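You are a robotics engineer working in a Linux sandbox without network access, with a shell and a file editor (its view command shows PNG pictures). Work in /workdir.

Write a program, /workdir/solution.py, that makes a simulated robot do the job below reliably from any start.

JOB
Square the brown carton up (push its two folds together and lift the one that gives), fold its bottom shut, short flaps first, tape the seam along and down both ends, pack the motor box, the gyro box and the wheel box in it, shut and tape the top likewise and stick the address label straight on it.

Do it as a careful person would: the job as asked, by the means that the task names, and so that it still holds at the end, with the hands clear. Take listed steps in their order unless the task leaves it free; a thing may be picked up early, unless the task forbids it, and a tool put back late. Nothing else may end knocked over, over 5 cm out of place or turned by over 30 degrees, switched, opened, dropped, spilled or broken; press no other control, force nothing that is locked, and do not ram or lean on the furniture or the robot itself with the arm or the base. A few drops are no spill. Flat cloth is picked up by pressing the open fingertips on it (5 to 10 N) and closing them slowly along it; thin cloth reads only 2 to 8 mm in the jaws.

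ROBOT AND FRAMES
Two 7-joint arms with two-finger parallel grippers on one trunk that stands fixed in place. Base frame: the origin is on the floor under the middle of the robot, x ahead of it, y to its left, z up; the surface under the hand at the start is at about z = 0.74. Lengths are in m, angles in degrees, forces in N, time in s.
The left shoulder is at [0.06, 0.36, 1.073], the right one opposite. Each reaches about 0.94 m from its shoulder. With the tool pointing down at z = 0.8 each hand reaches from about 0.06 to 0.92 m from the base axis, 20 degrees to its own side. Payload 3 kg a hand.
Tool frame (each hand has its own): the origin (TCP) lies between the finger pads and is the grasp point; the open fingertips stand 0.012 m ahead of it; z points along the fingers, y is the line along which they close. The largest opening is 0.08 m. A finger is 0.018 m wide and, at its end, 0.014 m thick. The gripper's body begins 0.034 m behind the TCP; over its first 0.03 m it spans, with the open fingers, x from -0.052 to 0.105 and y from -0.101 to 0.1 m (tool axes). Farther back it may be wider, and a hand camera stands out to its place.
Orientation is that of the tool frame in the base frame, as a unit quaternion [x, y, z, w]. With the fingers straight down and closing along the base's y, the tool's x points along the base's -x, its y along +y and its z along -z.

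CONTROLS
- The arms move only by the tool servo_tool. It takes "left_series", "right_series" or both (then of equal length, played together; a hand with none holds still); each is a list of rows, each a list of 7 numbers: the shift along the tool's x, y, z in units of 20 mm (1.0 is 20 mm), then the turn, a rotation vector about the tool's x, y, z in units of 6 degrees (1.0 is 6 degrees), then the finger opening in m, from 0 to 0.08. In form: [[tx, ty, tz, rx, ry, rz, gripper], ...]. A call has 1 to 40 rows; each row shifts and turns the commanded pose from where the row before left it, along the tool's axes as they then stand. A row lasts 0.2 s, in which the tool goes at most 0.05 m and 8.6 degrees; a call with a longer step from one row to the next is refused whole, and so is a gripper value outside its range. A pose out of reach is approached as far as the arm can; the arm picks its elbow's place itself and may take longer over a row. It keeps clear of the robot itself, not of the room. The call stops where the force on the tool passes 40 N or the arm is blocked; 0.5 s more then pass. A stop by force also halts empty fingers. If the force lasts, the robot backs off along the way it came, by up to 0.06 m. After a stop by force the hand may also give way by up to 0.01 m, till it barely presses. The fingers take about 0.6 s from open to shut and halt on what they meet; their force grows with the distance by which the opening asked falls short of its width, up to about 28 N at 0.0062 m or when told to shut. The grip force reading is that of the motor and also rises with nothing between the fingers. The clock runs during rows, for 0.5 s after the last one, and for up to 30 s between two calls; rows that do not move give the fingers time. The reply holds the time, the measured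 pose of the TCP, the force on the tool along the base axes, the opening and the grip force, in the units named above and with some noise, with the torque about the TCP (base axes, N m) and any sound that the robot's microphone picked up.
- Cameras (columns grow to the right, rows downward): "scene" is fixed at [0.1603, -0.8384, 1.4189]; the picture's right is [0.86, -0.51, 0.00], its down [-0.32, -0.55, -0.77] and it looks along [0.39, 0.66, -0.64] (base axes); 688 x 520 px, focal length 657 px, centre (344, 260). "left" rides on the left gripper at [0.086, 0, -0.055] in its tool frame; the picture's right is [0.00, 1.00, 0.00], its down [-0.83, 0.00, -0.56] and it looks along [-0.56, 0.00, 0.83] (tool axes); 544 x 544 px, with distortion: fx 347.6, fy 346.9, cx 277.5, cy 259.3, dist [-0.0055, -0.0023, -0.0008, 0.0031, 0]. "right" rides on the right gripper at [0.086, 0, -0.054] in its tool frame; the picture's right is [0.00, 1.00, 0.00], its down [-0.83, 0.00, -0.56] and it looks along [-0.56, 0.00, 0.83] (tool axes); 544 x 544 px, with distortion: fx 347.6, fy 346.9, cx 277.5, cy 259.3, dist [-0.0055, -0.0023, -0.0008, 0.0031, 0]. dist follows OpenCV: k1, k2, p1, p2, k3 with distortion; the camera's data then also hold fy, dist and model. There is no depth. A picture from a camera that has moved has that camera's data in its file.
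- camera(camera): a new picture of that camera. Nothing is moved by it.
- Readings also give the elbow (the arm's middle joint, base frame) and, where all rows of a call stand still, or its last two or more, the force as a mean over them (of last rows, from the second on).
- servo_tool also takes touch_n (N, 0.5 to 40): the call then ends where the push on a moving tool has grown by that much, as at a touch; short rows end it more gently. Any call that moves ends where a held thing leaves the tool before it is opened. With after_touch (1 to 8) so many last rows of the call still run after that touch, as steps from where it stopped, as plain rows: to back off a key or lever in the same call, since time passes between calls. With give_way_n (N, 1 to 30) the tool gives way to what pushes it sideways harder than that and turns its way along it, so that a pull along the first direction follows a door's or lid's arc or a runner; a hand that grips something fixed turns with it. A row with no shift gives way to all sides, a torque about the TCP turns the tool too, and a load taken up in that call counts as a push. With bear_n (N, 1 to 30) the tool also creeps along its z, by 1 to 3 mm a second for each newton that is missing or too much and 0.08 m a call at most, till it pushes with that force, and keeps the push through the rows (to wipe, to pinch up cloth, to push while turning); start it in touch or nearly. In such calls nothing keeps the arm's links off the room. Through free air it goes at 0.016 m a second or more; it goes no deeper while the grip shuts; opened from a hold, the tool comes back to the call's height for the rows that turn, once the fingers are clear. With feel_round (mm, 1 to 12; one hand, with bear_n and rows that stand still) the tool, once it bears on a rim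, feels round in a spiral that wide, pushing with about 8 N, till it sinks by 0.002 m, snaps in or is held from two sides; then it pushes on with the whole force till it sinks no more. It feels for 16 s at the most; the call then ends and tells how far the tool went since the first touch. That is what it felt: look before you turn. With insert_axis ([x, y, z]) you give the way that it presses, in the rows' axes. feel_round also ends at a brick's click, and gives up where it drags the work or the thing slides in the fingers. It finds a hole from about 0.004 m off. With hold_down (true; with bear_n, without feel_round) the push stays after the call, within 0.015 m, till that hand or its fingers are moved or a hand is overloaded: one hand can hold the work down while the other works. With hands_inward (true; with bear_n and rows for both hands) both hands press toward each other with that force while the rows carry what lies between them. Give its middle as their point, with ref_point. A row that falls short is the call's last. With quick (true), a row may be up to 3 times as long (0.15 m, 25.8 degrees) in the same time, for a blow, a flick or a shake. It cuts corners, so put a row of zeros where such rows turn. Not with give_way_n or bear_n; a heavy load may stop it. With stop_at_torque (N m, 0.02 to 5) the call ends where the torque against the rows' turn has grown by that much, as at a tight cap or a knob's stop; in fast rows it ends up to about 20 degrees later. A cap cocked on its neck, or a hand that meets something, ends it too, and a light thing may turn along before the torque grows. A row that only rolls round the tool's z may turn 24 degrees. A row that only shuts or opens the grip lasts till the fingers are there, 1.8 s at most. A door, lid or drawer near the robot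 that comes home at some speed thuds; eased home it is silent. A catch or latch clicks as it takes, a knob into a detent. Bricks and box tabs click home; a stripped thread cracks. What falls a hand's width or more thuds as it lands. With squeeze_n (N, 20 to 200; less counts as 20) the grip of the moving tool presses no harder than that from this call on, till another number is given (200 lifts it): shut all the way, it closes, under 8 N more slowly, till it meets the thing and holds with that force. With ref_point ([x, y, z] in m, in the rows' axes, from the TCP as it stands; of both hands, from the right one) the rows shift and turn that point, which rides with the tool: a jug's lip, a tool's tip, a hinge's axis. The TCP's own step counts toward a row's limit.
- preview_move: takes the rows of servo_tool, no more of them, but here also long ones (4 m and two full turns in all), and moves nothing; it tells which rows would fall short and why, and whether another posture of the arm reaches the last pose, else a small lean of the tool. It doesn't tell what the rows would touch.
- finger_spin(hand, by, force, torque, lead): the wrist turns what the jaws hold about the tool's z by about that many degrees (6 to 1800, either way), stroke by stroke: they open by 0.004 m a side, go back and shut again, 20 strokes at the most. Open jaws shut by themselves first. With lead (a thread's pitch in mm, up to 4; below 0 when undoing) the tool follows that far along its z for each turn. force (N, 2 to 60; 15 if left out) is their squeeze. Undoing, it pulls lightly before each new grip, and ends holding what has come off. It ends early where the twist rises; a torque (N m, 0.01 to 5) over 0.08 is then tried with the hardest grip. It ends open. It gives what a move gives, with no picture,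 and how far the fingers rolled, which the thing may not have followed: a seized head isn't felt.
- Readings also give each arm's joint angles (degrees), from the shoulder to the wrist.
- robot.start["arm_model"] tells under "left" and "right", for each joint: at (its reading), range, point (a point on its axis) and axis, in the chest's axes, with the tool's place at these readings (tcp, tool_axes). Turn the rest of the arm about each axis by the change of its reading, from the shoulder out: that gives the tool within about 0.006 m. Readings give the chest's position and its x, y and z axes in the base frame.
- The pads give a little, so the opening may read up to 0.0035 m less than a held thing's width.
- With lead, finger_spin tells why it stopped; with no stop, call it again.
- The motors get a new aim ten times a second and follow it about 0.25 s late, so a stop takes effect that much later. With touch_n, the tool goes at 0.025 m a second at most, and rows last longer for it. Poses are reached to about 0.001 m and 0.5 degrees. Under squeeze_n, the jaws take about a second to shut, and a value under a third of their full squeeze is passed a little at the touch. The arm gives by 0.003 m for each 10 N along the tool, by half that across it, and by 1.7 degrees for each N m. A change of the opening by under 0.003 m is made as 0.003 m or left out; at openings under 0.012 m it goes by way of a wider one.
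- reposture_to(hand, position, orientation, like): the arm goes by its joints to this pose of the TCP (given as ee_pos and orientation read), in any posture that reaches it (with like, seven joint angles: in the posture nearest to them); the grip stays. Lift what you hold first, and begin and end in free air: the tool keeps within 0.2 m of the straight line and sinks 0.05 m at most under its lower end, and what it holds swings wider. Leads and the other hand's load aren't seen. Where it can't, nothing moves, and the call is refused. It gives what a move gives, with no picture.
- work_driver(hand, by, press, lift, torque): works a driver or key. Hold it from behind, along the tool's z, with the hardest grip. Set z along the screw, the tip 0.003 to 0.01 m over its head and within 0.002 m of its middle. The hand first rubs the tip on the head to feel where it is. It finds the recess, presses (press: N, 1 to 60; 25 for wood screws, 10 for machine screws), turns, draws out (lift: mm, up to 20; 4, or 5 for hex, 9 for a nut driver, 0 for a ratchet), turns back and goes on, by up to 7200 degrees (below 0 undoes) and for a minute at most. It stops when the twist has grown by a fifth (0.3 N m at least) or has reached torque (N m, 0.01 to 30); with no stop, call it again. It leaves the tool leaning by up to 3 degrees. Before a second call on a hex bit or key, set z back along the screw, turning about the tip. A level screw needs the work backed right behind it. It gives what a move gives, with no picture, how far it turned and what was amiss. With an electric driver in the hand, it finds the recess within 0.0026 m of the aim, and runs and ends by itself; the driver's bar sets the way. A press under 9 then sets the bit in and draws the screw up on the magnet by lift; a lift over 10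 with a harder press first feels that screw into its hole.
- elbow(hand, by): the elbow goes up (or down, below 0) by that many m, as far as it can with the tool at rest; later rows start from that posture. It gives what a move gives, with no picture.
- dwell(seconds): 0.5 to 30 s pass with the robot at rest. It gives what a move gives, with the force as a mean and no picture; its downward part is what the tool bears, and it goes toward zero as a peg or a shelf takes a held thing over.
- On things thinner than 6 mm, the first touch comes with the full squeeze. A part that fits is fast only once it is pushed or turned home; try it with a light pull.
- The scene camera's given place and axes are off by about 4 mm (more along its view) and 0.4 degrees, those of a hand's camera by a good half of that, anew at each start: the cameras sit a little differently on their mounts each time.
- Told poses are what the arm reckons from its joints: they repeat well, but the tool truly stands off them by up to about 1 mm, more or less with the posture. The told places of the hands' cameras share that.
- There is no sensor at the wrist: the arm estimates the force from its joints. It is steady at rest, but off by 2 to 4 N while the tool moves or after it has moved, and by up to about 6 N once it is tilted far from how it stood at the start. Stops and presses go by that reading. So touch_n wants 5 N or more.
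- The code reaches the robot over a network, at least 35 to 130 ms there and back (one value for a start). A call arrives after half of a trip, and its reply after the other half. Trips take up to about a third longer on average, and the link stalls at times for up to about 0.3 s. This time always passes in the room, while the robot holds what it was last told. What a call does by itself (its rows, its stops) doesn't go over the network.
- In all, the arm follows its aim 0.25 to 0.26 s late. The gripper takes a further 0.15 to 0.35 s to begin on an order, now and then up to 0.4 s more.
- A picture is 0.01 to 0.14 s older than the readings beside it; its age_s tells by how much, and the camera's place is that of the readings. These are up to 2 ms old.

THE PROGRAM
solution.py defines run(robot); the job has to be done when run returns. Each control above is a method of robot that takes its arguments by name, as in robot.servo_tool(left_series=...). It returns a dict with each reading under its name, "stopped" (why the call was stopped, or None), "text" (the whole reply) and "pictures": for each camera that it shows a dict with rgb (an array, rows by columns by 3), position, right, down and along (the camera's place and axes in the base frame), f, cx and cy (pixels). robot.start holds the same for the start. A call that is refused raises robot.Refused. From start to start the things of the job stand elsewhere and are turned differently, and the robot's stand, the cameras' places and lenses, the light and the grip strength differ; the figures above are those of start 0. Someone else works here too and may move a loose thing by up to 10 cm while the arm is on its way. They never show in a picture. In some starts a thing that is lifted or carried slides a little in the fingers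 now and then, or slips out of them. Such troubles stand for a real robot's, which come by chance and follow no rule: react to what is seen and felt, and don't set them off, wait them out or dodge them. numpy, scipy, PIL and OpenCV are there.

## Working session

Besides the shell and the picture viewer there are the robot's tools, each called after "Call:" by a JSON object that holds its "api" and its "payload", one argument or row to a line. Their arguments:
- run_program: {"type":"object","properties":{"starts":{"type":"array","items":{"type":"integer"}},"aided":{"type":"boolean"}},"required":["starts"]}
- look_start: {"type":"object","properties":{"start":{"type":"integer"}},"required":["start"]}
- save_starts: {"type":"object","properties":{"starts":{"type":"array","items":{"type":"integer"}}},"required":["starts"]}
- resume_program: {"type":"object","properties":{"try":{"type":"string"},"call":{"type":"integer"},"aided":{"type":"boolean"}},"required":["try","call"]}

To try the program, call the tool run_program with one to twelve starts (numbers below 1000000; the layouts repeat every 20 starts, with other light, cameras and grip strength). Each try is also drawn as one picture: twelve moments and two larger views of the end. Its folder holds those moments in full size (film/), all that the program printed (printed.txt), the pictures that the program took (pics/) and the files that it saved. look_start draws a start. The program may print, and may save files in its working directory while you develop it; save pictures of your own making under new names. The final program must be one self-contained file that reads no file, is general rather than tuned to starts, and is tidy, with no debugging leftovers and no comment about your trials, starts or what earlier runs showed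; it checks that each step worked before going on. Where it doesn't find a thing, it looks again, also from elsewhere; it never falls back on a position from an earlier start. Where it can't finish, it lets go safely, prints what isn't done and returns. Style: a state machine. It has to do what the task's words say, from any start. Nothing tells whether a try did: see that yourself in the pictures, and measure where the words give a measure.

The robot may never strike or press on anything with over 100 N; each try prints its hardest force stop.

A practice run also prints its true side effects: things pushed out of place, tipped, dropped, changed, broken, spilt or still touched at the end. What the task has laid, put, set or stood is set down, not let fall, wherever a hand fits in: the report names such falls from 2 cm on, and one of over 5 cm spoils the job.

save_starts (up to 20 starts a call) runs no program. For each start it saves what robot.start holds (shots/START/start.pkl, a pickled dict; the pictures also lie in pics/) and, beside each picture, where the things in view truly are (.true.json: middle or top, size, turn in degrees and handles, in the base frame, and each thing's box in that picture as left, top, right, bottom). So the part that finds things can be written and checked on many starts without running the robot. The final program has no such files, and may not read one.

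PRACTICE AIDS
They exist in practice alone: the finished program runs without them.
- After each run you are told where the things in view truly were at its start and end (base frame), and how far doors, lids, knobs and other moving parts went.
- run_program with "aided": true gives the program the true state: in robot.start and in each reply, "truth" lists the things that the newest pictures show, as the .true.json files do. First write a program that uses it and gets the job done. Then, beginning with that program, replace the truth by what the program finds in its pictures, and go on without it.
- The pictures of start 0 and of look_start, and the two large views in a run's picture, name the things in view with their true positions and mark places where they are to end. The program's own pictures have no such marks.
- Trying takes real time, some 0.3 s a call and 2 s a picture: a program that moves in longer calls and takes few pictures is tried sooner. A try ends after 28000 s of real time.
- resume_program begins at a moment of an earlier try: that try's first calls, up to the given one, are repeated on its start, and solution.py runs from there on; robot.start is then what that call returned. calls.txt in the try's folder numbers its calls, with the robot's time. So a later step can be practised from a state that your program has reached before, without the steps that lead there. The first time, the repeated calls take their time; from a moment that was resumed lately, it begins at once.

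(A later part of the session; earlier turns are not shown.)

```bash
cd /workdir; cp versions/v5_run165.py solution.py; cat src/f_job.py | sed -n 1,400p
```

```text
# ---------------------------------------------------------------- the job

def station(x, z, lean, lever=0.0):
    return vec(x, z, lean, lever)


class Roller:
    """Leads the tape gun's roller over the carton and learns from its touch where it truly is.

    A station tells where the roller is, how the gun leans, and by what angle the hand is turned on beyond that.
    That levers the handle in the jaws, which is the only way to press hard enough on an end wall.
    """

    def __init__(self, arms, carton, grip, start):
        self.arms, self.carton, self.grip, self.station = arms, carton, grip, station(*start)
        self.skew = np.clip(handy_yaw(carton.p) - carton.yaw, 0, 12)
        self.slid = 0.0  # how much farther the gun sticks out of the hand than it should
        self.gap = arms.gap(RIGHT)
        self.lever = np.interp(arms.reading[RIGHT + "_finger_force"], (20, 29), (17, 6))

    def go(self, *stops):
        stops = [station(*stop) for stop in stops]
        way = [self.carton @ gun_at(x, z, lean, self.skew) @ self.grip.shifted(-self.slid * X) @ twist(Z, lever)
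               for x, z, lean, lever in close_stations(self.station, *stops)]
        self.station = stops[-1]
        self.arms.persist({RIGHT: way + way[-1:]}, tries=2)

    def give(self):
        """How far the roller stays behind its aim, in the carton's axes."""
        roller = self.grip.inverse()(ROLLER)
        return (self.arms.pose(RIGHT)(roller) - self.arms.aim[RIGHT](roller)) @ self.carton.R

    def bear(self, give):
        """Presses the roller on the lid till the arm and the jaws together give by that much."""
        for _ in range(7):
            levered = (self.arms.gap(RIGHT) - self.gap) / FINGER_WIDTH
            excess = self.give()[2] + levered * abs((gun_at(*self.station[:3]) @ self.grip).p[0] - self.station[0]) - give
            if abs(excess) < 0.001:
                return
            self.slid += np.clip(excess, -0.0055, 0.012) / cos(self.station[2])
            self.go(self.station + station(-0.0015, 0, 0))
        raise Trouble("the roller did not find the lid")

    def roll_on_wall(self, x, start, stop, lean):
        """Rolls from start to stop on an end wall, ever harder till the tape is heard to unwind."""
        for _ in range(3):
            self.go((x, start, lean, np.sign(x) * (self.lever - 4)))
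            self.arms.heard = ""
            self.go((x, stop, lean, np.sign(x) * self.lever))
            if "rip" in self.arms.heard:
                return
            self.lever += 4
        raise Trouble("the tape did not stick")

    def climb(self, goal):
        """Leads the roller over the far edge to that x: upward while it is held back, else onward."""
        for _ in range(14):
            if self.give()[0] > 0.003:
                self.slid += 0.003
                self.go(self.station)
            elif self.station[0] > goal:
                self.go(self.station - station(0.004, 0, 0))
            else:
                return
        raise Trouble("the roller did not get over the edge")

    def cut(self):
        """Tips the gun forward till its blade is heard to part the tape."""
        x, z, lean, lever = self.station
        self.arms.heard = ""
        for by in range(8, 29, 4):
            self.go((x, z - 0.0004 * (by + 2), lean + by, lever - by / 8))
            if "snap" in self.arms.heard:
                return
        raise Trouble("the tape was not cut")

    def leave(self):
        """Takes the gun off the carton, up and to the right."""
        x, z, lean, _ = self.station
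        clear = x + math.copysign(0.022, x) * (z < LID)
        self.go((clear, z, lean), (clear, LID + 0.05, 0.6 * lean), (np.clip(x, -LENGTH, LENGTH), LID + 0.08, 0))
        self.arms.shift([RIGHT], vec(-x, -0.15, 0))


STEPS = ("square the carton up", "fold the bottom shut", "tape the bottom", *(f"pack the {name}" for name in BOXES),
         "fold the top shut", "tape the top", "stick the label on")
MOST_TROUBLES = 5  # in one state at one stage of the job


class Job:
    """The state machine. A state looks, checks the step before it, does its own and returns the next state.

    After trouble the job goes on with self.fallback, which is the same state unless that has named another.
    """

    def __init__(self, robot):
        self.arms = Arms(robot)
        self.mount_errors = dict.fromkeys(HANDS, ORIGIN)
        self.whites = dict.fromkeys(HANDS)
        self.room = self.flat = self.tube = self.shear = self.carton = self.flaps = self.bench = self.fallback = None
        self.floor = 0.0  # how much higher the left hand has found the table
        self.end = "bottom"
        self.stacks = {-1: 0.0, 1: 0.0}  # of boxes at the carton's near and far ends
        self.done = set()
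        self.visits, self.troubles = Counter(), Counter()
        self.visit = 0

    def run(self):
        state = self.survey
        while state:
            state = self.step(state)
        self.let_go()
        undone = [step for step in STEPS if step not in self.done]
        if self.room and self.room.gun_away:
            undone.append("put the tape gun back")
        print("Not done: " + ", ".join(undone) + "." if undone else "The job is done.")

    def step(self, state):
        stage = state.__name__, self.end, sum(step.startswith("pack") for step in self.done)
        self.visits[stage] += 1
        self.visit, self.fallback = self.visits[stage], state
        try:
            return state()
        except (Trouble, ValueError) as trouble:
            print(f"{state.__name__}: {trouble}")
            self.troubles[stage] += 1
            return self.fallback if self.troubles[stage] < MOST_TROUBLES else None

    def let_go(self):
        """Sets down what a hand still holds and takes the hands away."""
        with suppress(Trouble):
            self.arms.set_down(HANDS)
        with suppress(Trouble):
            self.arms.park()

    # -- looking

    def picture(self, hand):
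        arms = self.arms
        arms.dwell(0.5)
        view = View(arms.robot.camera(camera=hand)["pictures"][hand], arms.pose(hand), arms.gap(hand), self.whites[hand])
        self.whites[hand] = view.white
        return view.correct(self.mount_errors[hand])

    def look(self, viewpoints):
        self.arms.set_down(viewpoints)
        self.arms.travel({hand: within_reach(hand, pose) for hand, pose in viewpoints.items()}, opening=0.08)
        return [self.picture(hand) for hand in viewpoints]

    def overview(self):
        """Views of the whole table, by the hands in turn, and from elsewhere at each visit."""
        aside = (0, 0.05, -0.05)[(self.visit - 1) % 3]
        return [view for x, elevation in ((0.45, 84), (0.66, 78))
                for view in self.look({hand: viewpoint(vec(x, y + aside, TABLE), 180, elevation, 0.5)
                                       for hand, y in ((LEFT, 0.06), (RIGHT, -0.34))})]

    def close_views(self, x, y):
        """Views of that place from three sides."""
        return [view for attempt in range(3) for view in self.look({LEFT if y > -0.15 else RIGHT: above((x, y), attempt)})]

    def search(self, name, shapes, ys):
        """The key of the shape in which a thing has come to rest beside the carton, and its pose."""
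        room = self.room

        def of_table(views):
            self.arms.park()
            return [view.without_floor(room.front, room.left) for view in views]

        def likeliest(views, xs, ys):
            carton = map(self.carton, carton_shape(self.carton.p[2] - TABLE, 0, self.flaps.values()))
            for part in [*carton, *(block.outline() for block in room.box_blocks(name))]:
                for view in views:
                    view.hide(part)
            return find_likeliest(views, shapes, xs, ys)

        views = of_table(self.overview())
        self.carton, self.flaps = find_carton(views, self.carton, self.flaps)
        x, y, _ = likeliest(views, (room.front, room.leaflet.p[0] + 0.05), ys)[1].p
        return likeliest(of_table(self.close_views(x, y)), (x - 0.1, x + 0.1), (y - 0.1, y + 0.1))

    def seek(self, viewpoints, finder):
        """What the finder sees from the first of a few viewpoints that shows it."""
        for attempt in range(2):
            with suppress(Unseen):
                return finder(self.look(viewpoints(attempt)))
        return finder(self.look(viewpoints(2)))

    def see(self, hand, shape, last_seen):
        return self.seek(lambda attempt: {hand: above(last_seen(shape.mark), attempt)},
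                         lambda views: find_near(views, shape, last_seen))

    def see_flat(self):
        self.flat = self.seek(lambda attempt: {RIGHT: above(self.flat.p + 0.03 * X, attempt)}, find_flat)
        return self.flat

    def see_tube(self):
        guess = self.tube
        self.tube, self.shear = self.seek(lambda attempt: around(guess, attempt), lambda views: find_tube(views, guess))
        return self.tube

    def see_carton(self):
        for _ in range(2):
            guess = self.carton
            self.carton, self.flaps = self.seek(lambda attempt: around(guess, attempt),
                                                lambda views: find_carton(views, guess, self.flaps))
            if apart(guess, self.carton) < 0.04:
                break
        return self.carton

    def check(self, condition, trouble, fallback):
        if not condition:
            self.fallback = fallback
            raise Trouble(trouble)

    # -- moving

    def work(self, frame, beats, **options):
        return self.arms.move(at(frame, beats), **options)

    def reach(self, frame, beat, **options):
        self.arms.travel({hand: frame @ pose for hand, pose in beat.items()}, **options)

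    def carry(self, frames, beat, **options):
        """Moves a frame through those poses while the hands keep their places in it."""
        self.arms.move({hand: [frame @ pose for frame in frames] for hand, pose in beat.items()}, **options)

    def check_clamp(self):
        expect(self.arms.squeeze() > 0.002, "the carton is not between the hands", Lost)

    def slide(self, hand, way, touch):
        """From just above, presses the fingertips on a thing and draws it along; touch is the hand's pose in its frame."""
        self.carry([way[0].shifted(0.003 * Z)], {hand: touch}, step=0.012)
        self.carry([way[0].shifted(-0.004 * Z)], {hand: touch}, step=0.003)
        self.arms.persist({hand: [frame.shifted(-0.004 * Z) @ touch for frame in between(way)]}, step=0.009)
        self.arms.shift([hand], 0.04 * Z, step=0.015)

    def shift_box(self, name, slide):
        _, way, touch, opening = slide
        self.arms.travel({LEFT: (way[0] @ touch).shifted(0.05 * Z)}, opening=opening)
        find_again([self.picture(LEFT)], self.room.box_shape(name), self.room.boxes[name])
        self.slide(LEFT, way, touch)
        self.room.boxes[name] = self.see(LEFT, self.room.box_shape(name), way[-1])

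    # -- states: making ready

    def survey(self):
        views = self.overview()
        for hand, own in zip(HANDS, (views[0::2], views[1::2])):
            error = find_mount_error(own)
            self.mount_errors[hand] = self.mount_errors[hand] + error
            for view in own:
                view.correct(error)
        front, left = find_table(views)
        self.flat = find_flat(views)
        self.room = Room(front, left, find_leaflet(views, front), find(views, GUN, WORK_X, (-0.7, -0.2)),
                         find(views, FEEDER, WORK_X, (-0.25, 0.35)),
                         {name: find(views, box_shape(name, size), WORK_X, (-0.3, 0.35)) for name, size in BOXES.items()})
        self.arms.park()
        return self.make_room

    def make_room(self):
        self.fallback = self.survey
        shift = self.visit <= 6 and self.room.box_in_the_way(self.flat)
        if not shift:
            self.arms.park([LEFT])
            return self.place_flat
        self.shift_box(*shift)
        return self.make_room

    def place_flat(self):
        self.fallback = self.survey
        flat = self.see_flat()
        way = [level(flat), *self.room.place_to_square(flat).way]
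        if apart(flat, way[-1]) < 0.004 and flat.angle_to(way[-1]) < 2 or self.visit > 6:
            return self.square_up
        touch = Pose(vec(0, 0, TABLE + 0.023), turned(Z, -way[0].blend(way[-1], 0.5).yaw) @ DOWN)
        self.arms.travel({RIGHT: (way[0] @ touch).shifted(0.05 * Z)}, opening=0.08)
        find_again([self.picture(RIGHT)], FLAT, flat, 0.025)
        last = way[-1].p - way[-2].p
        beyond = place(*(way[-1].p + last * 0.003 / max(np.linalg.norm(last), 0.003)),
                       way[-1].yaw + np.clip(wrap(way[-1].yaw - way[0].yaw), -3, 3))
        self.slide(RIGHT, way + [beyond], touch)
        self.flat = way[-1].shifted(TABLE * Z)
        return self.place_flat

    # -- states: squaring the carton and standing it up

    def square_up(self):
        flat = self.flat
        self.fallback = self.survey
        self.reach(flat.shifted(0.05 * Z), beside_both_folds(), opening=0.04)
        find_again([self.picture(hand) for hand in HANDS], FLAT, flat)
        self.work(flat.shifted(0.008 * Z), [beside_both_folds()], step=0.02)
        self.work(flat, [beside_both_folds()], step=0.003)
        self.work(flat, [{LEFT: backstop(-0.007)}], step=0.0015, touch_n=6)
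        self.floor = (flat.inverse() @ self.arms.aim[LEFT]).p[2] - backstop().p[2] + 0.0003
        return self.open_up(flat, FLAT_ANGLE)

    def square_again(self):
        """Takes the folds up again at the angle at which the walls have stayed."""
        angle, self.fallback = 90 - self.shear, self.place_tube
        flat = level(self.tube) @ place(WIDTH * (1 - cos(angle)) - riding(angle)[0], 0, TABLE)
        self.arms.park()
        self.reach(flat.shifted(0.14 * Z), beside_both_folds(angle), opening=0.04)
        self.work(flat, [beside_both_folds(angle)], step=0.012)
        self.work(flat, [beside_both_folds(angle, 0.006)], step=0.004)
        return self.open_up(flat, angle)

    def open_up(self, flat, start):
        """Pushes the folds together, lifts the right one and leans the tube past square, since it springs back."""
        arms = self.arms
        self.tube, self.fallback = flat @ TUBE_ON_FLAT, self.place_tube
        try:
            self.work(flat, [at_both_folds(start, self.floor)], step=0.004)
            for first, last, step in ((FLAT_ANGLE, 48, 2), (48, 58, 1), (58, 68, 1), (68, 98, 2)):
                if last > start:
                    beats = [at_both_folds(angle, self.floor) for angle in span(max(first, start), last, step)]
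                    arms.persist(at(flat, beats), tries=4)
            self.work(flat, backing_off(self.floor + 0.014), step=0.03)
            self.work(flat, [{LEFT: on_top_wall(99, rise)[LEFT]} for rise in (0.02, 0.001)], step=0.006)
            self.work(flat, [on_top_wall(angle) for angle in span(99, OVERBEND, 2)])
            arms.dwell(10)
            self.work(flat, [on_top_wall(angle, 0.008 * ramp(angle, 125, 95)) for angle in span(OVERBEND, 95, 4)])
        finally:
            away = {hand: [arms.aim[hand].shifted(flat.R @ vec(-0.035 * SIDE[hand], 0, 0.025))] for hand in HANDS}
            arms.move(away, step=0.006)
        return self.place_tube

    def place_tube(self):
        self.fallback = self.turn_to_bench if self.carton else self.survey
        tube = self.see_tube()
        self.check(self.shear < 11, "the carton is not square", self.square_again)
        self.done.add("square the carton up")
        self.fallback = self.place_tube
        goal = self.room.place_to_tip(tube).way[0].shifted(ON_SIDE * Z)
        if apart(tube, goal) < 0.004 and tube.angle_to(goal) < 2 or self.visit > 2:
            return self.stand_up
        self.arms.park()
        self.reach(tube, tube_hold(0.025, 0.06), opening=HOLD_OPENING)
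        with self.arms.undone_on_trouble():
            self.work(tube, [tube_hold(0.015)], step=0.02)
            self.work(tube, [tube_hold(-0.004)], step=0.004)
            self.check_clamp()
            self.carry(between([tube, tube.shifted(0.09 * Z), goal.shifted(0.09 * Z)]), tube_hold(-0.004))
            self.check_clamp()
            self.work(goal, [tube_hold(-0.004, 0.012)], step=0.012)
            self.work(goal, [tube_hold(-0.004)], step=0.004)
        self.tube = goal
        self.work(goal, [tube_hold(0.015)], step=0.006)
        self.work(goal, [tube_hold(0.025, 0.06)])
        return self.place_tube

    def stand_up(self):
        tube, goal = self.tube, self.room.place_to_stand().way[0].shifted(ON_FLAPS * Z)
        lifted, stood = tube.shifted(0.12 * Z), goal @ twist(X, -90)
        self.carton, self.flaps, self.fallback = goal @ twist(Z, 180), dict.fromkeys(FLAPS, 0), self.place_tube
        self.arms.park()
        self.reach(tube.shifted(0.1 * Z), tube_clamp(0.03), opening=CLAMP_OPENING)
        with self.arms.undone_on_trouble():
            self.work(tube, [tube_clamp(0.018)], step=0.025)
            self.work(tube, [tube_clamp(-0.004)], step=0.004)
            self.work(lifted, [tube_clamp(-0.004)], step=0.012)
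            self.check_clamp()
            self.carry([lifted.blend(goal.shifted(0.08 * Z), share) @ twist(X, -90 * share) for share in span(0, 1, 1 / 18)],
                       tube_clamp(-0.004))
            self.check_clamp()
            self.work(stood.shifted(0.015 * Z), [tube_clamp(-0.004)], step=0.015)
            self.work(stood, [tube_clamp(-0.004)], step=0.005)
        self.fallback = self.turn_to_bench
        self.work(stood, [tube_clamp(0.018)], step=0.006)
        self.work(stood.shifted(0.15 * Z), [tube_clamp(0.05)])
        self.arms.park()
        return self.turn_to_bench

    def turn_to_bench(self):
        arms, carton = self.arms, self.see_carton()
        bench = self.bench = self.bench or self.room.bench("bottom").way[0].shifted(ON_FLAPS * Z)
        if apart(carton, bench) < 0.012 and carton.angle_to(bench) < 5 or self.visit > 4:
            return self.fold_short_flaps
        arms.travel({LEFT: PARK[LEFT], RIGHT: carton @ flap_pinch(0.06)}, opening=0.04)
        with arms.undone_on_trouble():
            self.work(carton, [{RIGHT: flap_pinch()}], step=0.02)
            arms.grip(RIGHT, 0)
            self.carry([carton, *between([carton, bench])], {RIGHT: flap_pinch(0.012)})
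            self.work(bench, [{RIGHT: flap_pinch()}], step=0.004)
        self.carton = bench
        arms.grip(RIGHT, 0.025)
        self.work(bench, [{RIGHT: flap_pinch(0.07)}])
        return self.turn_to_bench

    # -- states: shutting an end

    def folded(self, *flaps):
        return all(self.flaps[flap] > 25 for flap in flaps)

    def fold_short_flaps(self):
        arms = self.arms
        carton = self.see_carton() if self.end == "top" or self.visit > 1 else self.carton
        arc, way = [(0.005, 0.047), (0.021, 0.036)], [(0.03, 0.023), (0.03, -0.007)]
```

```bash
cd /workdir; cat src/f_job.py | sed -n 400,770p
```

```text
        arc, way = [(0.005, 0.047), (0.021, 0.036)], [(0.03, 0.023), (0.03, -0.007)]
        if self.end == "bottom":
            way += [(0.026, -0.022), (0.02, -0.03), (0.014, -0.034)]
        arms.park()
        high = carton @ on_short_flaps(-0.018, 0.17 + 0.02 * self.visit)[RIGHT]
        arms.reposture(RIGHT, within_reach(RIGHT, high), ELBOW_OUT)
        self.reach(carton, on_short_flaps(-0.018, 0.1), opening=SHORT_OPENING, height=0)
        with arms.undone_on_trouble():
            self.work(carton, [on_short_flaps(-0.018, 0.052)], step=0.02)
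            self.work(carton, [on_short_flaps(*stop) for stop in arc + way], step=0.005)
        arms.dwell(6)
        self.work(carton, [on_short_flaps(*stop) for stop in way[::-1]], step=0.008)
        self.work(carton, [on_short_flaps(0.03, 0.055), on_short_flaps(-0.01, 0.1)])
        arms.travel({LEFT: PARK[LEFT]}, height=0)
        self.flaps.update(far=60, near=60)
        return self.fold_long_flaps

    def fold_long_flaps(self):
        arms, carton = self.arms, self.see_carton()
        self.check(self.folded("far", "near"), "a short flap stayed up", self.fold_short_flaps)
        first = max(min(self.flaps["left"], self.flaps["right"], 0) - 14, -85)
        over, beside = on_long_flaps(first, 0.08, 0.018), on_long_flaps(first, 0, 0.018 * ramp(first, -40, -70))
        sweep = [on_long_flaps(angle) for angle in span(first - 1, 55, 5)]
        arms.park()
        if self.end == "bottom":
            self.reach(carton, over, opening=0.06)
            self.work(carton, [beside], step=0.02)
            self.work(carton, sweep)
        else:
            self.reach(carton, {LEFT: on_both_short_flaps(0.09), RIGHT: over[RIGHT]}, opening=0.08)
            self.work(carton, [{LEFT: on_both_short_flaps(-0.004), RIGHT: beside[RIGHT]}], step=0.008)
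            self.work(carton, [{RIGHT: beat[RIGHT]} for beat in sweep])
            way = on_both_short_flaps(0.08).shifted(0.07 * Y), over[LEFT], beside[LEFT]
            self.work(carton, [{LEFT: pose} for pose in way], step=0.015)
            self.work(carton, [{LEFT: beat[LEFT]} for beat in sweep])
        self.flaps.update(left=50, right=50)
        self.work(carton, [on_long_flaps(angle) for angle in span(55, 92, 5)])
        arms.dwell(4)
        self.work(carton, [on_long_flaps(angle) for angle in span(92, 30, 10)] + [on_long_flaps(25, 0.08)])
        return self.hold_shut

    # -- states: taping an end

    def hold_shut(self):
        """Holds the long flaps down with the left hand, and looks where that has left the carton."""
        self.flaps.update(left=50, right=50)
        arms, carton = self.arms, self.see_carton()
        self.check(self.folded("left", "right"), "a long flap stayed up", self.fold_long_flaps)
        arms.park()
        self.reach(carton, {LEFT: across_seam(0.08), RIGHT: across_far_end(0.08)}, opening=0.06)
        self.work(carton, [{RIGHT: across_far_end(-0.004)}], step=0.007)
        self.work(carton, [{LEFT: across_seam(-0.012)}], step=0.007)
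        view, = self.look({RIGHT: from_the_right(carton)})
        for part in hand_parts(arms.gap(LEFT)):
            view.hide(arms.pose(LEFT)(corners(*part)))
        seen, flaps = find_carton([view], carton, dict.fromkeys(FLAPS, 90))
        self.carton = seen if apart(carton, seen) > 0.009 or carton.angle_to(seen) > 4 else carton.blend(seen, 0.3)
        expect(min(flaps.values()) > 70, "the flaps are not held shut")
        self.done.add(f"fold the {self.end} shut")
        return self.take_gun

    def take_gun(self):
        arms, room = self.arms, self.room
        room.gun = self.see(RIGHT, GUN, room.gun)
        arms.travel({RIGHT: (room.gun @ GUN_GRIP).shifted(0.07 * Z)}, opening=GUN_OPENING)
        room.gun = find_again([self.picture(RIGHT)], GUN, room.gun)
        room.gun_away, self.fallback = True, self.put_gun_back
        with arms.undone_on_trouble():
            arms.move({RIGHT: [room.gun @ GUN_GRIP]}, step=0.01)
            arms.grip(RIGHT, 0, squeeze_n=FULL_SQUEEZE)
            expect(0.017 < arms.gap(RIGHT) < 0.027, "the tape gun was missed")
            arms.move({RIGHT: gun_raised(room.gun, GUN_GRIP)}, step=0.02)
        return self.tape

    def tape(self):
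        arms, carton = self.arms, self.carton
        self.fallback = self.put_gun_back
        start = (LENGTH + BOARD + 0.03, LID + 0.06, 10)
        arms.travel({RIGHT: (carton @ gun_at(0.08, LID + 0.07, 0) @ GUN_GRIP).shifted(-0.18 * carton.R[:, 1])}, height=1.1)
        arms.move({RIGHT: [carton @ gun_at(*start) @ GUN_GRIP]}, step=0.03)
        grip = find_gun_grip(self.picture(RIGHT))
        expect(grip.angle_to(GUN_GRIP) < 7, "the tape gun has tipped in the fingers")
        roller = Roller(arms, carton, grip, start)
        try:
            self.roll_tape_on(roller)
        finally:
            roller.leave()
        return self.put_gun_back

    def roll_tape_on(self, roller):
        """Up the far end, along the seam and down the near end, while the left hand holds the carton."""
        carton, end, top = self.carton, LENGTH + BOARD, LID
        roller.go((end + 0.028, top - TAIL, FAR_LEAN))
        roller.roll_on_wall(end + ROLLER_RADIUS, top - TAIL, top - 0.026, FAR_LEAN)
        roller.go((end + ROLLER_RADIUS, top - 0.003, 10, roller.lever + 2))
        roller.slid += CREEP * roller.lever
        roller.go((end + ROLLER_RADIUS, top, 12, 3), (end + 0.007, top + 0.013, 15))
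        roller.climb(end - 0.009)
        roller.go((end - 0.013, top + 0.0065, 15))
        roller.bear(0.0042)
        roller.go((end - 0.075, top + 0.0065, 15))
        self.work(carton, [{LEFT: across_seam(0.05)}], step=0.015)
        way = [across_seam(0.05).shifted(0.1 * Y), beside_seam(0.04).shifted(0.04 * Y), beside_seam(0.01)]
        self.work(carton, [{LEFT: pose} for pose in way], opening=0.08)
        self.work(carton, [{LEFT: beside_seam(-0.009)}], step=0.005)
        roller.go((-0.03, top + 0.007, -10), (-end + 0.025, top + 0.0055, -38), (-end + 0.012, top + 0.0055, -46))
        roller.bear(0.0046)
        roller.go((-end + 0.002, top + 0.0055, -50), (-end - 0.007, top + 0.009, -55), (-end - 0.017, top + 0.004, -55),
                  (-end - 0.015, top - 0.006, -55), (-end - 0.006, top - 0.01, -55, -1))
        roller.roll_on_wall(-end - 0.008, top - 0.018, top - TAIL + 0.004, -55)
        roller.cut()

    def put_gun_back(self):
        arms, gun = self.arms, self.room.gun
        if arms.holds(RIGHT):
            arms.travel({RIGHT: gun_raised(gun, GUN_GRIP)[-1]}, height=1.1)
            grip = find_gun_grip(self.picture(RIGHT)) if self.visit < 3 else GUN_GRIP
            way = gun_raised(gun, grip.shifted(-0.008 * X))[::-1]
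            arms.move({RIGHT: way[:-2]}, step=0.012)
            arms.move({RIGHT: way[-2:]}, step=0.004, touch_n=15)
            arms.grip(RIGHT, GUN_OPENING)
            arms.shift([RIGHT], 0.08 * Z)
        self.flaps, self.fallback = dict.fromkeys(FLAPS, 90), self.find_gun
        arms.park([LEFT])
        find_again(self.look({RIGHT: above(gun(ROLL))}), GUN, gun, 0.03)
        self.room.gun_away = False
        return self.check_tape

    def find_gun(self):
        """Looks for the gun that has slipped away, and brings it a step nearer to lying in its place."""
        room, shapes = self.room, {rest: fallen_gun_shape(rest) for rest in GUN_RESTS}
        self.fallback = self.free_gun
        rest, gun = self.search(GUN.name, shapes, (room.right - 0.15, 0))
        lies, self.fallback = gun @ GUN_RESTS[rest], self.find_gun
        if max(math.dist(lies(point), room.gun(point)) for point in (ORIGIN, ROLL)) < 0.035 and lies.angle_to(room.gun) < 20:
            room.gun, room.gun_away = lies, False
            return self.check_tape
        self.check(self.visit < 10, "the tape gun cannot be brought back", self.check_tape)
        shift = room.gun_hemmed_in(rest, gun, self.carton)
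        if shift:
            self.drag_gun(shift)
        else:
            self.check(rest in LYING, "the tape gun is out of reach", self.check_tape)
            self.lift_gun(gun @ at_handle_end(rest))
            self.lay_gun_down()
        return self.find_gun

    def free_gun(self):
        """The gun doesn't lie or stand on the bare table; if it leans on something, lifts it away from that."""
        room, self.fallback = self.room, self.find_gun
        x, y, _ = find_leaning_gun(self.overview(), (room.front, room.leaflet.p[0] + 0.1), (room.right - 0.1, 0)).p
        self.arms.park()
        gun = find_leaning_gun(self.close_views(x, y), (x - 0.12, x + 0.12), (y - 0.12, y + 0.12))
        self.arms.park()
        self.lift_gun(room.grasp_of_leaning_gun(gun, self.carton), 0.15 * gun.R[:, 0] * (X + Y))
        self.lay_gun_down()
        return self.find_gun

    def drag_gun(self, slide):
        arms, (_, way, touch, opening) = self.arms, slide
        self.reach(way[0].shifted(0.08 * Z), {RIGHT: touch}, opening=opening)
        self.work(way[0].shifted(0.025 * Z), [{RIGHT: touch}], step=0.01)
        self.work(way[0].shifted(-0.015 * Z), [{RIGHT: touch}], step=0.0015, touch_n=6)
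        pressing = way[0].inverse() @ arms.aim[RIGHT].shifted(-0.002 * Z)
        arms.persist({RIGHT: [frame @ pressing for frame in way[:1] + between(way)]}, tries=4, step=0.004, bear_n=10)
        arms.settle([RIGHT])

    def lift_gun(self, hand, aside=ORIGIN):
        """Lifts the gun by the end of its handle, so that it swings down between the fingers and hangs above the carton."""
        arms = self.arms
        arms.travel({RIGHT: hand.shifted(0.1 * Z)}, opening=GUN_OPENING)
        arms.move({RIGHT: [hand]}, step=0.01)
        arms.grip(RIGHT, 0, squeeze_n=LIGHT_SQUEEZE)
        expect(arms.holds(RIGHT), "the tape gun was missed")
        rises = 0.2, self.carton.p[2] + 0.4 - hand.p[2]
        arms.move({RIGHT: [within_reach(RIGHT, hand.shifted(aside + rise * Z)) for rise in rises]}, step=0.015)

    def lay_gun_down(self):
        """Swings the hanging gun's nose forward, sets it on the table and lowers the handle into its place."""
        arms, home, shifts = self.arms, self.room.gun, laying_down()
        ahead = -shifts[-1][0]
        swing = [within_reach(RIGHT, home @ over_handle_end(ahead, 0.31, lean)) for lean in (30, 55, 30, 0)]
        arms.travel({RIGHT: swing[-1]}, height=arms.aim[RIGHT].p[2])
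        arms.move({RIGHT: swing}, turn=5)
        self.work(home, [{RIGHT: over_handle_end(ahead, 0.2, 0)}], touch_n=6)
        rise = arms.aim[RIGHT].p[2] - home.p[2]
        way = [over_handle_end(ahead + x, rise + z, 0) for x, _, z in shifts] + [over_handle_end(0, 0.003, 12)]
        self.work(home, [{RIGHT: pose} for pose in way], step=0.01)
        arms.grip(RIGHT, GUN_OPENING)

    def check_tape(self):
        carton = self.see_carton()
        taped = any(is_taped([view for viewpoints in facing_ends(carton, attempt) for view in self.look(viewpoints)], carton)
                    for attempt in range(3))
        shut = min(self.flaps.values()) > 70
        self.check(taped and shut, "the tape does not hold the seam from end to end", self.hold_shut)
        self.done.add(f"tape the {self.end}")
        return self.turn_over if self.end == "bottom" else self.take_label

    # -- states: packing

    def turn_over(self):
        arms = self.arms
        carton = self.see_carton() if self.visit > 1 else self.carton
        upright, goal = carton @ twist(Y, 180), self.room.bench("top").way[0].shifted(ON_BOTTOM * Z)
        lifted, high = carton.shifted(0.1 * Z), place(0.53, -0.17, 0.985, 10)
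        arms.park()
        arms.reposture(LEFT, upright.shifted(0.17 * Z) @ side_clamp(-25, 0.05)[LEFT], WRIST_ACROSS)
        self.reach(upright.shifted(0.07 * Z), side_clamp(-30, 0.04), opening=0.06, height=0)
        with arms.undone_on_trouble():
            self.work(upright, [side_clamp(-45, 0.02)], step=0.02)
            self.work(upright, [side_clamp(-45, -0.006)], step=0.004)
            self.carry([pose @ twist(Y, 180) for pose in (lifted, high)], side_clamp(-45, -0.006), step=0.015)
            self.check_clamp()
            self.work(high @ twist(Y, 180), [side_clamp(lean, -0.006) for lean in span(-45, -1, 5)])
            self.carry([high @ twist(Y, angle) for angle in span(-180, 0, 6)], side_clamp(-1, -0.006))
            self.work(high, [side_clamp(lean, -0.006) for lean in span(0, 30, 5)])
            self.check_clamp()
            self.carry([goal.shifted(rise * Z) for rise in (0.13, 0.02)], side_clamp(30, -0.006), step=0.015)
            self.work(goal, [side_clamp(30, -0.006)], step=0.004)
        self.carton, self.flaps, self.end, self.fallback = goal, dict.fromkeys(FLAPS, 0), "top", self.splay
        self.work(goal, [side_clamp(30, 0.02)], step=0.006)
        self.work(goal.shifted(0.16 * Z), [side_clamp(30, 0.06)])
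        arms.park()
        return self.splay

    def splay(self):
        """Bends the long top flaps outward, so that a hand fits between them."""
        arms, carton = self.arms, self.see_carton()
        arms.park()
        self.reach(carton, in_long_flaps(16, 0.05), opening=0.06)
        with arms.undone_on_trouble():
            self.work(carton, [in_long_flaps(16)], step=0.01)
            self.work(carton, [in_long_flaps(angle) for angle in span(16, -85, 6)])
        arms.dwell(5)
        self.flaps.update(left=-47, right=-47)
        self.work(carton, [in_long_flaps(angle) for angle in span(-85, -15, 10)] + [in_long_flaps(-15, 0.07)])
        return self.pack

    def pack(self):
        arms, room, carton = self.arms, self.room, self.see_carton()
        self.check(max(self.flaps["left"], self.flaps["right"]) < -25, "a long flap did not stay open", self.splay)
        name = next(iter(room.boxes))
        size, shape, self.fallback = room.sizes[name], room.box_shape(name), self.find_box
        end = min(self.stacks, key=lambda end: max(self.stacks[end] + size[2], STACK))
        arms.park()
        room.boxes[name] = self.see(LEFT, shape, room.boxes[name])
        shift = self.visit <= 3 and room.box_hemmed_in(name, carton)
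        if shift:
            self.shift_box(name, shift)
        arms.travel({LEFT: room.grasp(name, carton)[0].shifted(0.06 * Z)}, opening=size[1] + GRASP_SLACK)
        room.boxes[name] = find_again([self.picture(LEFT)], shape, room.boxes[name])
        hand, clear = room.grasp(name, carton)
        body = (hand.inverse() @ room.boxes[name])(corners(-size / 2, size / 2))
        with arms.undone_on_trouble():
            arms.move({LEFT: [hand.shifted(0.03 * Z), hand]}, step=0.012)
            arms.grip(LEFT, 0, squeeze_n=BOX_SQUEEZE)
            self.check_width(name, arms.gap(LEFT) + 0.002)
            if clear < SCANT / 2:
                carton, _ = find_carton(self.look({RIGHT: from_the_right(carton)}), carton, self.flaps)
                arms.park([RIGHT])
            arms.travel({LEFT: carton @ in_carton(end, 0.17)}, height=0.96)
            slipped = find_slip(self.picture(LEFT), name, body, [X, Z])(body)
            slid, sunk = (slipped - body)[:, 0].mean(), slipped[:, 2].max() - body[:, 2].max()
            expect(abs(slid) < 0.016 and sunk < 0.02, f"the {name} has slid in the fingers")
            spot, top = carton @ place(end * np.clip(slid, -0.008, 0.008), 0, 0), FLOOR + self.stacks[end] + size[2]
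            self.work(spot, [{LEFT: in_carton(end, max(0.06, top + 0.04))}], step=0.02)
            self.work(spot, [{LEFT: in_carton(end, max(top + max(sunk - 0.005, 0), 0.002))}], step=0.005, touch_n=15)
            expect(arms.aim[LEFT].p[2] - carton.p[2] < SHORT_HINGE + sunk, f"the {name} does not go in")
        arms.grip(LEFT, size[1] + 0.006)
        self.work(spot, [{LEFT: in_carton(end, 0.16)}], step=0.02)
        lies = (carton @ in_carton(end, top + 0.004))(body)
        expect(self.picture(LEFT).shows(name, lies), f"the {name} is not in the carton")
        return self.packed(name, end, size[2])

    def check_width(self, name, felt):
        """A miss may show that the box rests on another face: the jaws shut above it, or feel what seemed its height."""
        length, width, height = self.room.sizes[name]
        if abs(felt - width) > 0.005:
            if height > width:
                self.room.sizes[name], self.fallback = BOXES[name], self.pack
            elif abs(felt - height) < 0.003:
                self.room.sizes[name], self.fallback = vec(length, height, width), self.pack
            raise Trouble(f"the {name} was missed")

    def packed(self, name, end, height):
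        del self.room.boxes[name]
        self.stacks[end] += height
        self.done.add(f"pack the {name}")
        return self.pack if self.room.boxes else self.fold_short_flaps

    def find_box(self):
        """Looks for the box that is due; if it has slipped away, it may lie in the carton or on another of its faces."""
        room, carton = self.room, self.see_carton()
        name = next(iter(room.boxes))
        self.arms.park([LEFT])
        with suppress(Unseen):
            return self.packed(name, find_in_carton(self.look({RIGHT: above(carton.p)}), name, carton), STACK)
        sizes = [vec(*np.delete(BOXES[name], up), BOXES[name][up]) for up in range(3)]
        shapes = {up: box_shape(name, size) for up, size in enumerate(sizes)}
        up, room.boxes[name] = self.search(name, shapes, (room.gun.p[1] + 0.1, room.left))
        room.sizes[name] = sizes[up]
        return self.pack

    # -- states: the label

    def take_label(self):
        """Lifts the label's overhanging end on the lower finger before the jaws shut, so that they don't shove it away."""
        arms, room = self.arms, self.room
        arms.park()
        room.feeder = self.see(LEFT, FEEDER, room.feeder)
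        label = find_label([self.picture(LEFT)], room.feeder)
        farthest = (-0.09, 0.2), (-0.08, 0.05), (-0.07, 0), (-0.025, 0), (-0.02, 0.1)
        arms.begin(LEFT, [label @ on_label(x, z, 36) for x, z in farthest], POINTING_AHEAD[min(self.visit - 1, 2):])
        self.work(label, [{LEFT: on_label(-0.075, 0.05, 38)}], opening=0.06)
        close = find_label([self.picture(LEFT)], room.feeder)
        expect(apart(label, close) < 0.012, "the label has moved")
        label = label.blend(close, 0.5)
        with arms.undone_on_trouble():
            self.work(label, [{LEFT: on_label(-0.065, 0.003, 38)}], opening=0.024, step=0.015)
            self.work(label, [{LEFT: on_label(-0.03, 0.003, 38)}], step=0.006)
        self.work(label, [{LEFT: on_label(-0.031, 0.018, 38)}], step=0.003)
        arms.grip(LEFT, 0)
        self.work(label, [{LEFT: on_label(-0.028, 0.045, 38)}, {LEFT: on_label(-0.02, 0.09, 38)}], step=0.006)
        expect(not self.picture(LEFT).shows("white", label(LABEL / 2 + 0.015 * X)), "the label stayed on the feeder")
        return self.stick_label

    def stick_label(self):
        """Lays the label's free end on the lid."""
        spot = self.carton @ LABEL_ON_CARTON
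        self.reach(spot, {LEFT: on_label(-0.011, 0.09, 42)}, height=1.0)
        way = ((-0.011, 0.063, 42), (-0.021, 0.05, 45), (-0.028, 0.035, 49), (-0.0314, 0.021, 52))
        self.work(spot, [{LEFT: on_label(*stop)} for stop in way], step=0.004)
        return self.release_label

    def release_label(self):
        """Holds the label's free end down with the right hand while the left lets go."""
        arms, spot = self.arms, self.carton @ LABEL_ON_CARTON
        arms.travel({RIGHT: spot @ label_press(0.06, 0.05, 35)}, opening=0.02, height=1.0)
        self.work(spot, [{RIGHT: label_press(0.03, 0.012, 35)}], step=0.01)
        self.work(spot, [{RIGHT: label_press(0.03, -0.004, 35)}], step=0.004)
        arms.grip(LEFT, 0.008)
        self.fallback = self.press_label
        self.work(spot, [{LEFT: on_label(-0.045, 0.024, 52)}, {LEFT: on_label(-0.07, 0.03, 52)}], step=0.004)
        way = on_label(-0.085, 0.05, 52).shifted(0.05 * Y), on_label(-0.085, 0.1, 52).shifted(0.17 * Y)
        self.work(spot, [{LEFT: pose} for pose in way], step=0.02)
        self.work(spot, [{RIGHT: label_press(0.03, 0.03, 35)}], step=0.01)
        return self.press_label

    def press_label(self):
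        spot = self.carton @ LABEL_ON_CARTON
        self.arms.park([LEFT])
        self.reach(spot, {RIGHT: label_press(0.033, 0.03)}, opening=0.02, height=0)
        for x in (0.033, 0.011, -0.011, -0.033):
            self.work(spot, [{RIGHT: label_press(x, z)} for z in (0.012, -0.0035, -0.0035, 0.012)], step=0.004)
        self.arms.park()
        return self.check_label

    def check_label(self):
        spot = self.see_carton() @ LABEL_ON_CARTON
        self.arms.park([LEFT])
        self.fallback = self.take_label
        label = self.seek(lambda attempt: {RIGHT: above(spot.p, attempt)},
                          lambda views: fit_shape(views, STUCK_LABEL, [spot.p], spot.yaw + span(-90, 90, 6)))
        self.check(abs(wrap(label.yaw - spot.yaw, 180)) < 8, "the label is crooked", None)
        self.done.add("stick the label on")
        return None


def run(robot):
    Job(robot).run()
```

```bash
cd /workdir; ls runs/164_start354/data | grep -n find_gun | head -40; cat tmp/tones.py | head -30; sed -n 330,467p src/d_eyes.py
```

```text
30:193_find_gun_left.pkl
31:195_find_gun_right.pkl
32:198_find_gun_left.pkl
33:200_find_gun_right.pkl
34:205_find_gun_right.pkl
35:208_find_gun_right.pkl
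36:211_find_gun_right.pkl
37:221_find_gun_left.pkl
38:223_find_gun_right.pkl
39:226_find_gun_left.pkl
40:228_find_gun_right.pkl
41:233_find_gun_right.pkl
42:236_find_gun_right.pkl
43:239_find_gun_right.pkl
44:253_find_gun_left.pkl
45:255_find_gun_right.pkl
46:258_find_gun_left.pkl
47:260_find_gun_right.pkl
48:265_find_gun_right.pkl
49:268_find_gun_right.pkl
50:271_find_gun_right.pkl
65:335_find_gun_left.pkl
66:337_find_gun_right.pkl
67:340_find_gun_left.pkl
68:342_find_gun_right.pkl
69:347_find_gun_right.pkl
70:350_find_gun_right.pkl
71:353_find_gun_right.pkl
72:362_find_gun_left.pkl
73:364_find_gun_right.pkl
74:367_find_gun_left.pkl
75:369_find_gun_right.pkl
76:373_find_gun_right.pkl
77:376_find_gun_right.pkl
78:379_find_gun_right.pkl
79:393_find_gun_left.pkl
80:395_find_gun_right.pkl
81:398_find_gun_left.pkl
82:400_find_gun_right.pkl
83:405_find_gun_right.pkl
s=open('/workdir/tmp/leafend.py').read(); exec(s[:s.index('def views')])
import pickle
def load(f):
    d=pickle.load(open(f,'rb')); pic=dict(d['pic']); pic['rgb']=cv2.imdecode(d['png'],1)
    v=View(pic,Pose(*d['hand']),d['gap'],d['white']); v.correct(d['err']); v.rgb=pic['rgb']; v.T=d['T']; return v
if __name__=='__main__':
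    rows=[]
    for f in ['164_start354/data/540_find_gun_right.pkl','164_start354/data/236_find_gun_right.pkl']+[sorted(glob.glob('/workdir/runs/%s/data/*find_gun_right.pkl'%r))[k][14:] for r,k in(('138_start229',2),('146_start323',2))]:
        try: v=load('/workdir/runs/'+f)
        except OSError: continue
        g=lambda a:cv2.cvtColor(np.clip(a*255,0,255).astype(np.uint8),cv2.COLOR_GRAY2BGR)
        tape=ramp(v.red+v.yellow,0.75,0.9)*ramp(v.red,0.2,0.3)
        rows.append(np.hstack([v.rgb[...,::-1],g(COLOURS['red'](v.red,v.yellow,v.bright)),g(tape),g((v.red+v.yellow)/1.5)]))
    cv2.imwrite('/workdir/tmp/m.png',cv2.resize(np.vstack(rows),None,fx=0.66,fy=0.66,interpolation=cv2.INTER_AREA))
def find_label(views, feeder):
    """The label's pose, also if it lies askew on the feeder."""
    def model(x, y, yaw, *label):
        return placed(place(x, y, FEEDER.height, yaw), feeder_layers(label_pose(*label)))

    def label_pose(along, across, skew):
        return place(along, across, 0, skew) @ LABEL_ON_FEEDER

    guesses = [(*feeder.p[:2], feeder.yaw - skew * share, 0, 0, skew) for skew in range(-48, 49, 8) for share in (0, 0.5, 1)]
    for _ in range(2):
        values, quality = fit(views, model, guesses, (0.006, 0.006, 5, 0.006, 0.006, 5))
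        guesses = [values]
    if quality < FEEDER.least:
        raise Unseen("label")
    return place(*values[:2], FEEDER.height, values[2]) @ label_pose(*values[3:])


FLAPS = {"far": X, "near": -X, "left": Y, "right": -Y}  # each with the way that its wall faces


def carton_shape(depth, shear, flaps):
    """The body, down to that depth, and the flaps, folded in by those angles."""
    half = vec(LENGTH + BOARD, WIDTH + BOARD, 0)
    parts = [corners(-half - depth * Z, half + LONG_HINGE * Z)]
    for outward, angle in zip(FLAPS.values(), flaps):
        hinge = outward * half + Z * (SHORT_HINGE if outward[0] else LONG_HINGE)
        tip = hinge + FLAP * (Z * cos(angle) - outward * sin(angle))
        side = np.cross(Z, outward) * half
        parts.append(np.array([hinge - side, hinge + side, tip - 0.96 * side, tip + 0.96 * side]))
    return [part + np.outer(np.clip(part[:, 1], -WIDTH, WIDTH), vec(sin(shear), cos(shear) - 1, 0)) for part in parts]


def find_tube(views, guess):
    """The carton lying on its side, and by how much its end walls lean."""
    def model(x, y, yaw, shear):
        frame = place(x, y, ON_SIDE + WIDTH * (cos(shear) - 1), yaw) @ twist(X, 90)
        return [("card", 1, [frame(part) for part in carton_shape(FLAT_WIDTH, shear, [0] * 4)])]

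    starts = [guess.p, *spots(views, "card", ON_SIDE, 0.1, WORK_X, WORK_Y, 1)]
    guesses = [(*start[:2], guess.yaw + by) for start in starts for by in range(-90, 90, 10)]
    fits = [fit(views, model, [(*values, shear) for values in guesses], (0.01, 0.01, 5, 8)) for shear in (0, 60)]
    (x, y, yaw, shear), quality = max(fits, key=lambda fitted: agreement(views, model(*fitted[0]))[0])
    if quality < 0.75:
        raise Unseen("carton")
    return place(x, y, ON_SIDE, TIP_YAW + wrap(yaw - TIP_YAW, 180)), min(shear, 90 - FLAT_ANGLE)


def find_carton(views, guess, flaps):
    """The upright carton and its flaps' angles. An angle that hardly shows in the outline stays as expected."""
    z = guess.p[2]

    def model(angles, x, y, yaw, shear):
        return [("card", 1, [place(x, y, z, yaw)(part) for part in carton_shape(z - TABLE, shear, angles.values())])]

    def merit(angles, values):
        surprise = sum(min((angles[flap] - flaps[flap]) ** 2 / 1600, 1) for flap in FLAPS)
        return agreement(views, model(angles, *values))[0] - 2500 * surprise

    def refined(values):
        angles = flaps
        for steps in (range(-180, 181, 10), range(-8, 9, 2)):
            for flap in FLAPS:
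                trials = [{**angles, flap: angles[flap] + by} for by in steps if abs(angles[flap] + by) <= 90]
                angles = max(trials, key=lambda trial: merit(trial, values))
            values, quality = fit(views, partial(model, angles), [values], (0.004, 0.004, 2, 3))
        return angles, values, quality

    starts = [guess.p, *spots(views, "card", z, 0.08, WORK_X, WORK_Y, 1)]
    guesses = [(*start[:2], guess.yaw + by, 0) for start in starts for by in range(-90, 90, 10)]
    moved, _ = fit(views, partial(model, flaps), guesses, (0.01, 0.01, 5, 3))
    angles, values, quality = max(refined(moved), refined((*guess.p[:2], guess.yaw, 0)), key=lambda found: merit(*found[:2]))
    if quality < 0.55:
        raise Unseen("carton")
    return place(*values[:2], z, values[2]), angles


def find_in_carton(views, name, carton):
    """The end of the open carton (1 is far, -1 near) toward which that box lies in it."""
    shape = box_shape(name, BOXES[name], TABLE + 0.02)._replace(least=0.3)
    x, y, _ = carton.inverse()(find_near(views, shape, carton, LENGTH).p)
    expect(abs(x) < LENGTH and abs(y) < WIDTH, name, Unseen)
    return 1 if x > 0 else -1


def find_slip(view, colour, body, ways):
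    """How far a body, given in the hand's frame, has tipped between the fingers and slid those ways."""
    def slip(pitch, *slides):
        return Pose(np.dot(slides, ways), turned(Y, pitch))

    def model(*values):
        return [(colour, 1, [(view.hand @ slip(*values))(body)])]

    guesses = [(pitch, slide, *[0] * len(ways[1:])) for pitch in range(-40, 41, 5) for slide in (0, -0.008, 0.008)]
    values, quality = fit([view], model, guesses, [3] + [0.003] * len(ways))
    expect(quality > 0.15, "thing in the hand", Unseen)
    return slip(*values)


def find_leaning_gun(views, xs, ys):
    """The pose of the gun that leans on something, by its handle alone, whose free end is then the higher one."""
    def pose(x, y, z, yaw, slant):
        return put(HANDLE.mean(0), vec(x, y, z), turned(Z, yaw) @ turned(Y, abs(slant)))

    def model(*values):
        return [("red", 1, [pose(*values)(HANDLE)])]

    marks = [mark + z * Z for z in TABLE + span(0, 0.24, 0.03) for mark in spots(views, "red", z, 0.02, xs, ys, 5)]
    expect(marks, GUN.name, Unseen)
    fits = [fit(views, model, [(*mark, yaw, slant) for mark in marks for yaw in range(0, 360, 15)], (0.02,) * 3 + (10, 10))
            for slant in (15, 40, 65)]
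    values, quality = max(fits, key=lambda fitted: agreement(views, model(*fitted[0]))[0])
    expect(quality > GUN.least, GUN.name, Unseen)
    return pose(*values)


def find_gun_grip(view):
    """The hand's pose in the frame of the gun, by the well-lit part of the handle."""
    view.hide(view.hand(corners((-0.06, -0.04, -0.012), (0.022, 0.04, -0.012))))
    grip = GUN_GRIP @ Pose(ORIGIN, find_slip(view, "red", GUN_GRIP.inverse()(HANDLE), [Y]).R.T)
    return grip if grip.angle_to(GUN_GRIP) > 1.5 else GUN_GRIP


def tape_shows(views, face, xs):
    """Whether, at each of those x, the middle of a face differs in colour from its two sides in one of the views."""
    strips = [np.linspace(y - 0.009, y + 0.009, 9) for y in (-0.046, 0, 0.046)]
    points = face(plane(xs, np.concatenate(strips)))
    contrasts = []
    for view in views:
        tones = np.array([view.sample(image, points) for image in (view.red, view.yellow / 2)])
        contrasts.append(np.hypot(*np.median(tones.reshape(2, -1, 3, 9), 3) @ vec(-0.5, 1, -0.5)))
    return (np.array(contrasts) > 0.022).any(0).all()


def is_taped(views, carton):
    """Whether tape runs along the lid and down both ends; the first view faces the far end, the other the near one."""
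    ends = [carton @ Pose(outward * (LENGTH + BOARD) + LID * Z, axes(outward, -Z)) for outward in (X, -X)]
    return (tape_shows(views, carton.shifted(LID * Z), np.linspace(-0.085, 0.085, 9))
            and all(tape_shows([view], end, (0.014, 0.022, 0.03)) for view, end in zip(views, ends)))
```

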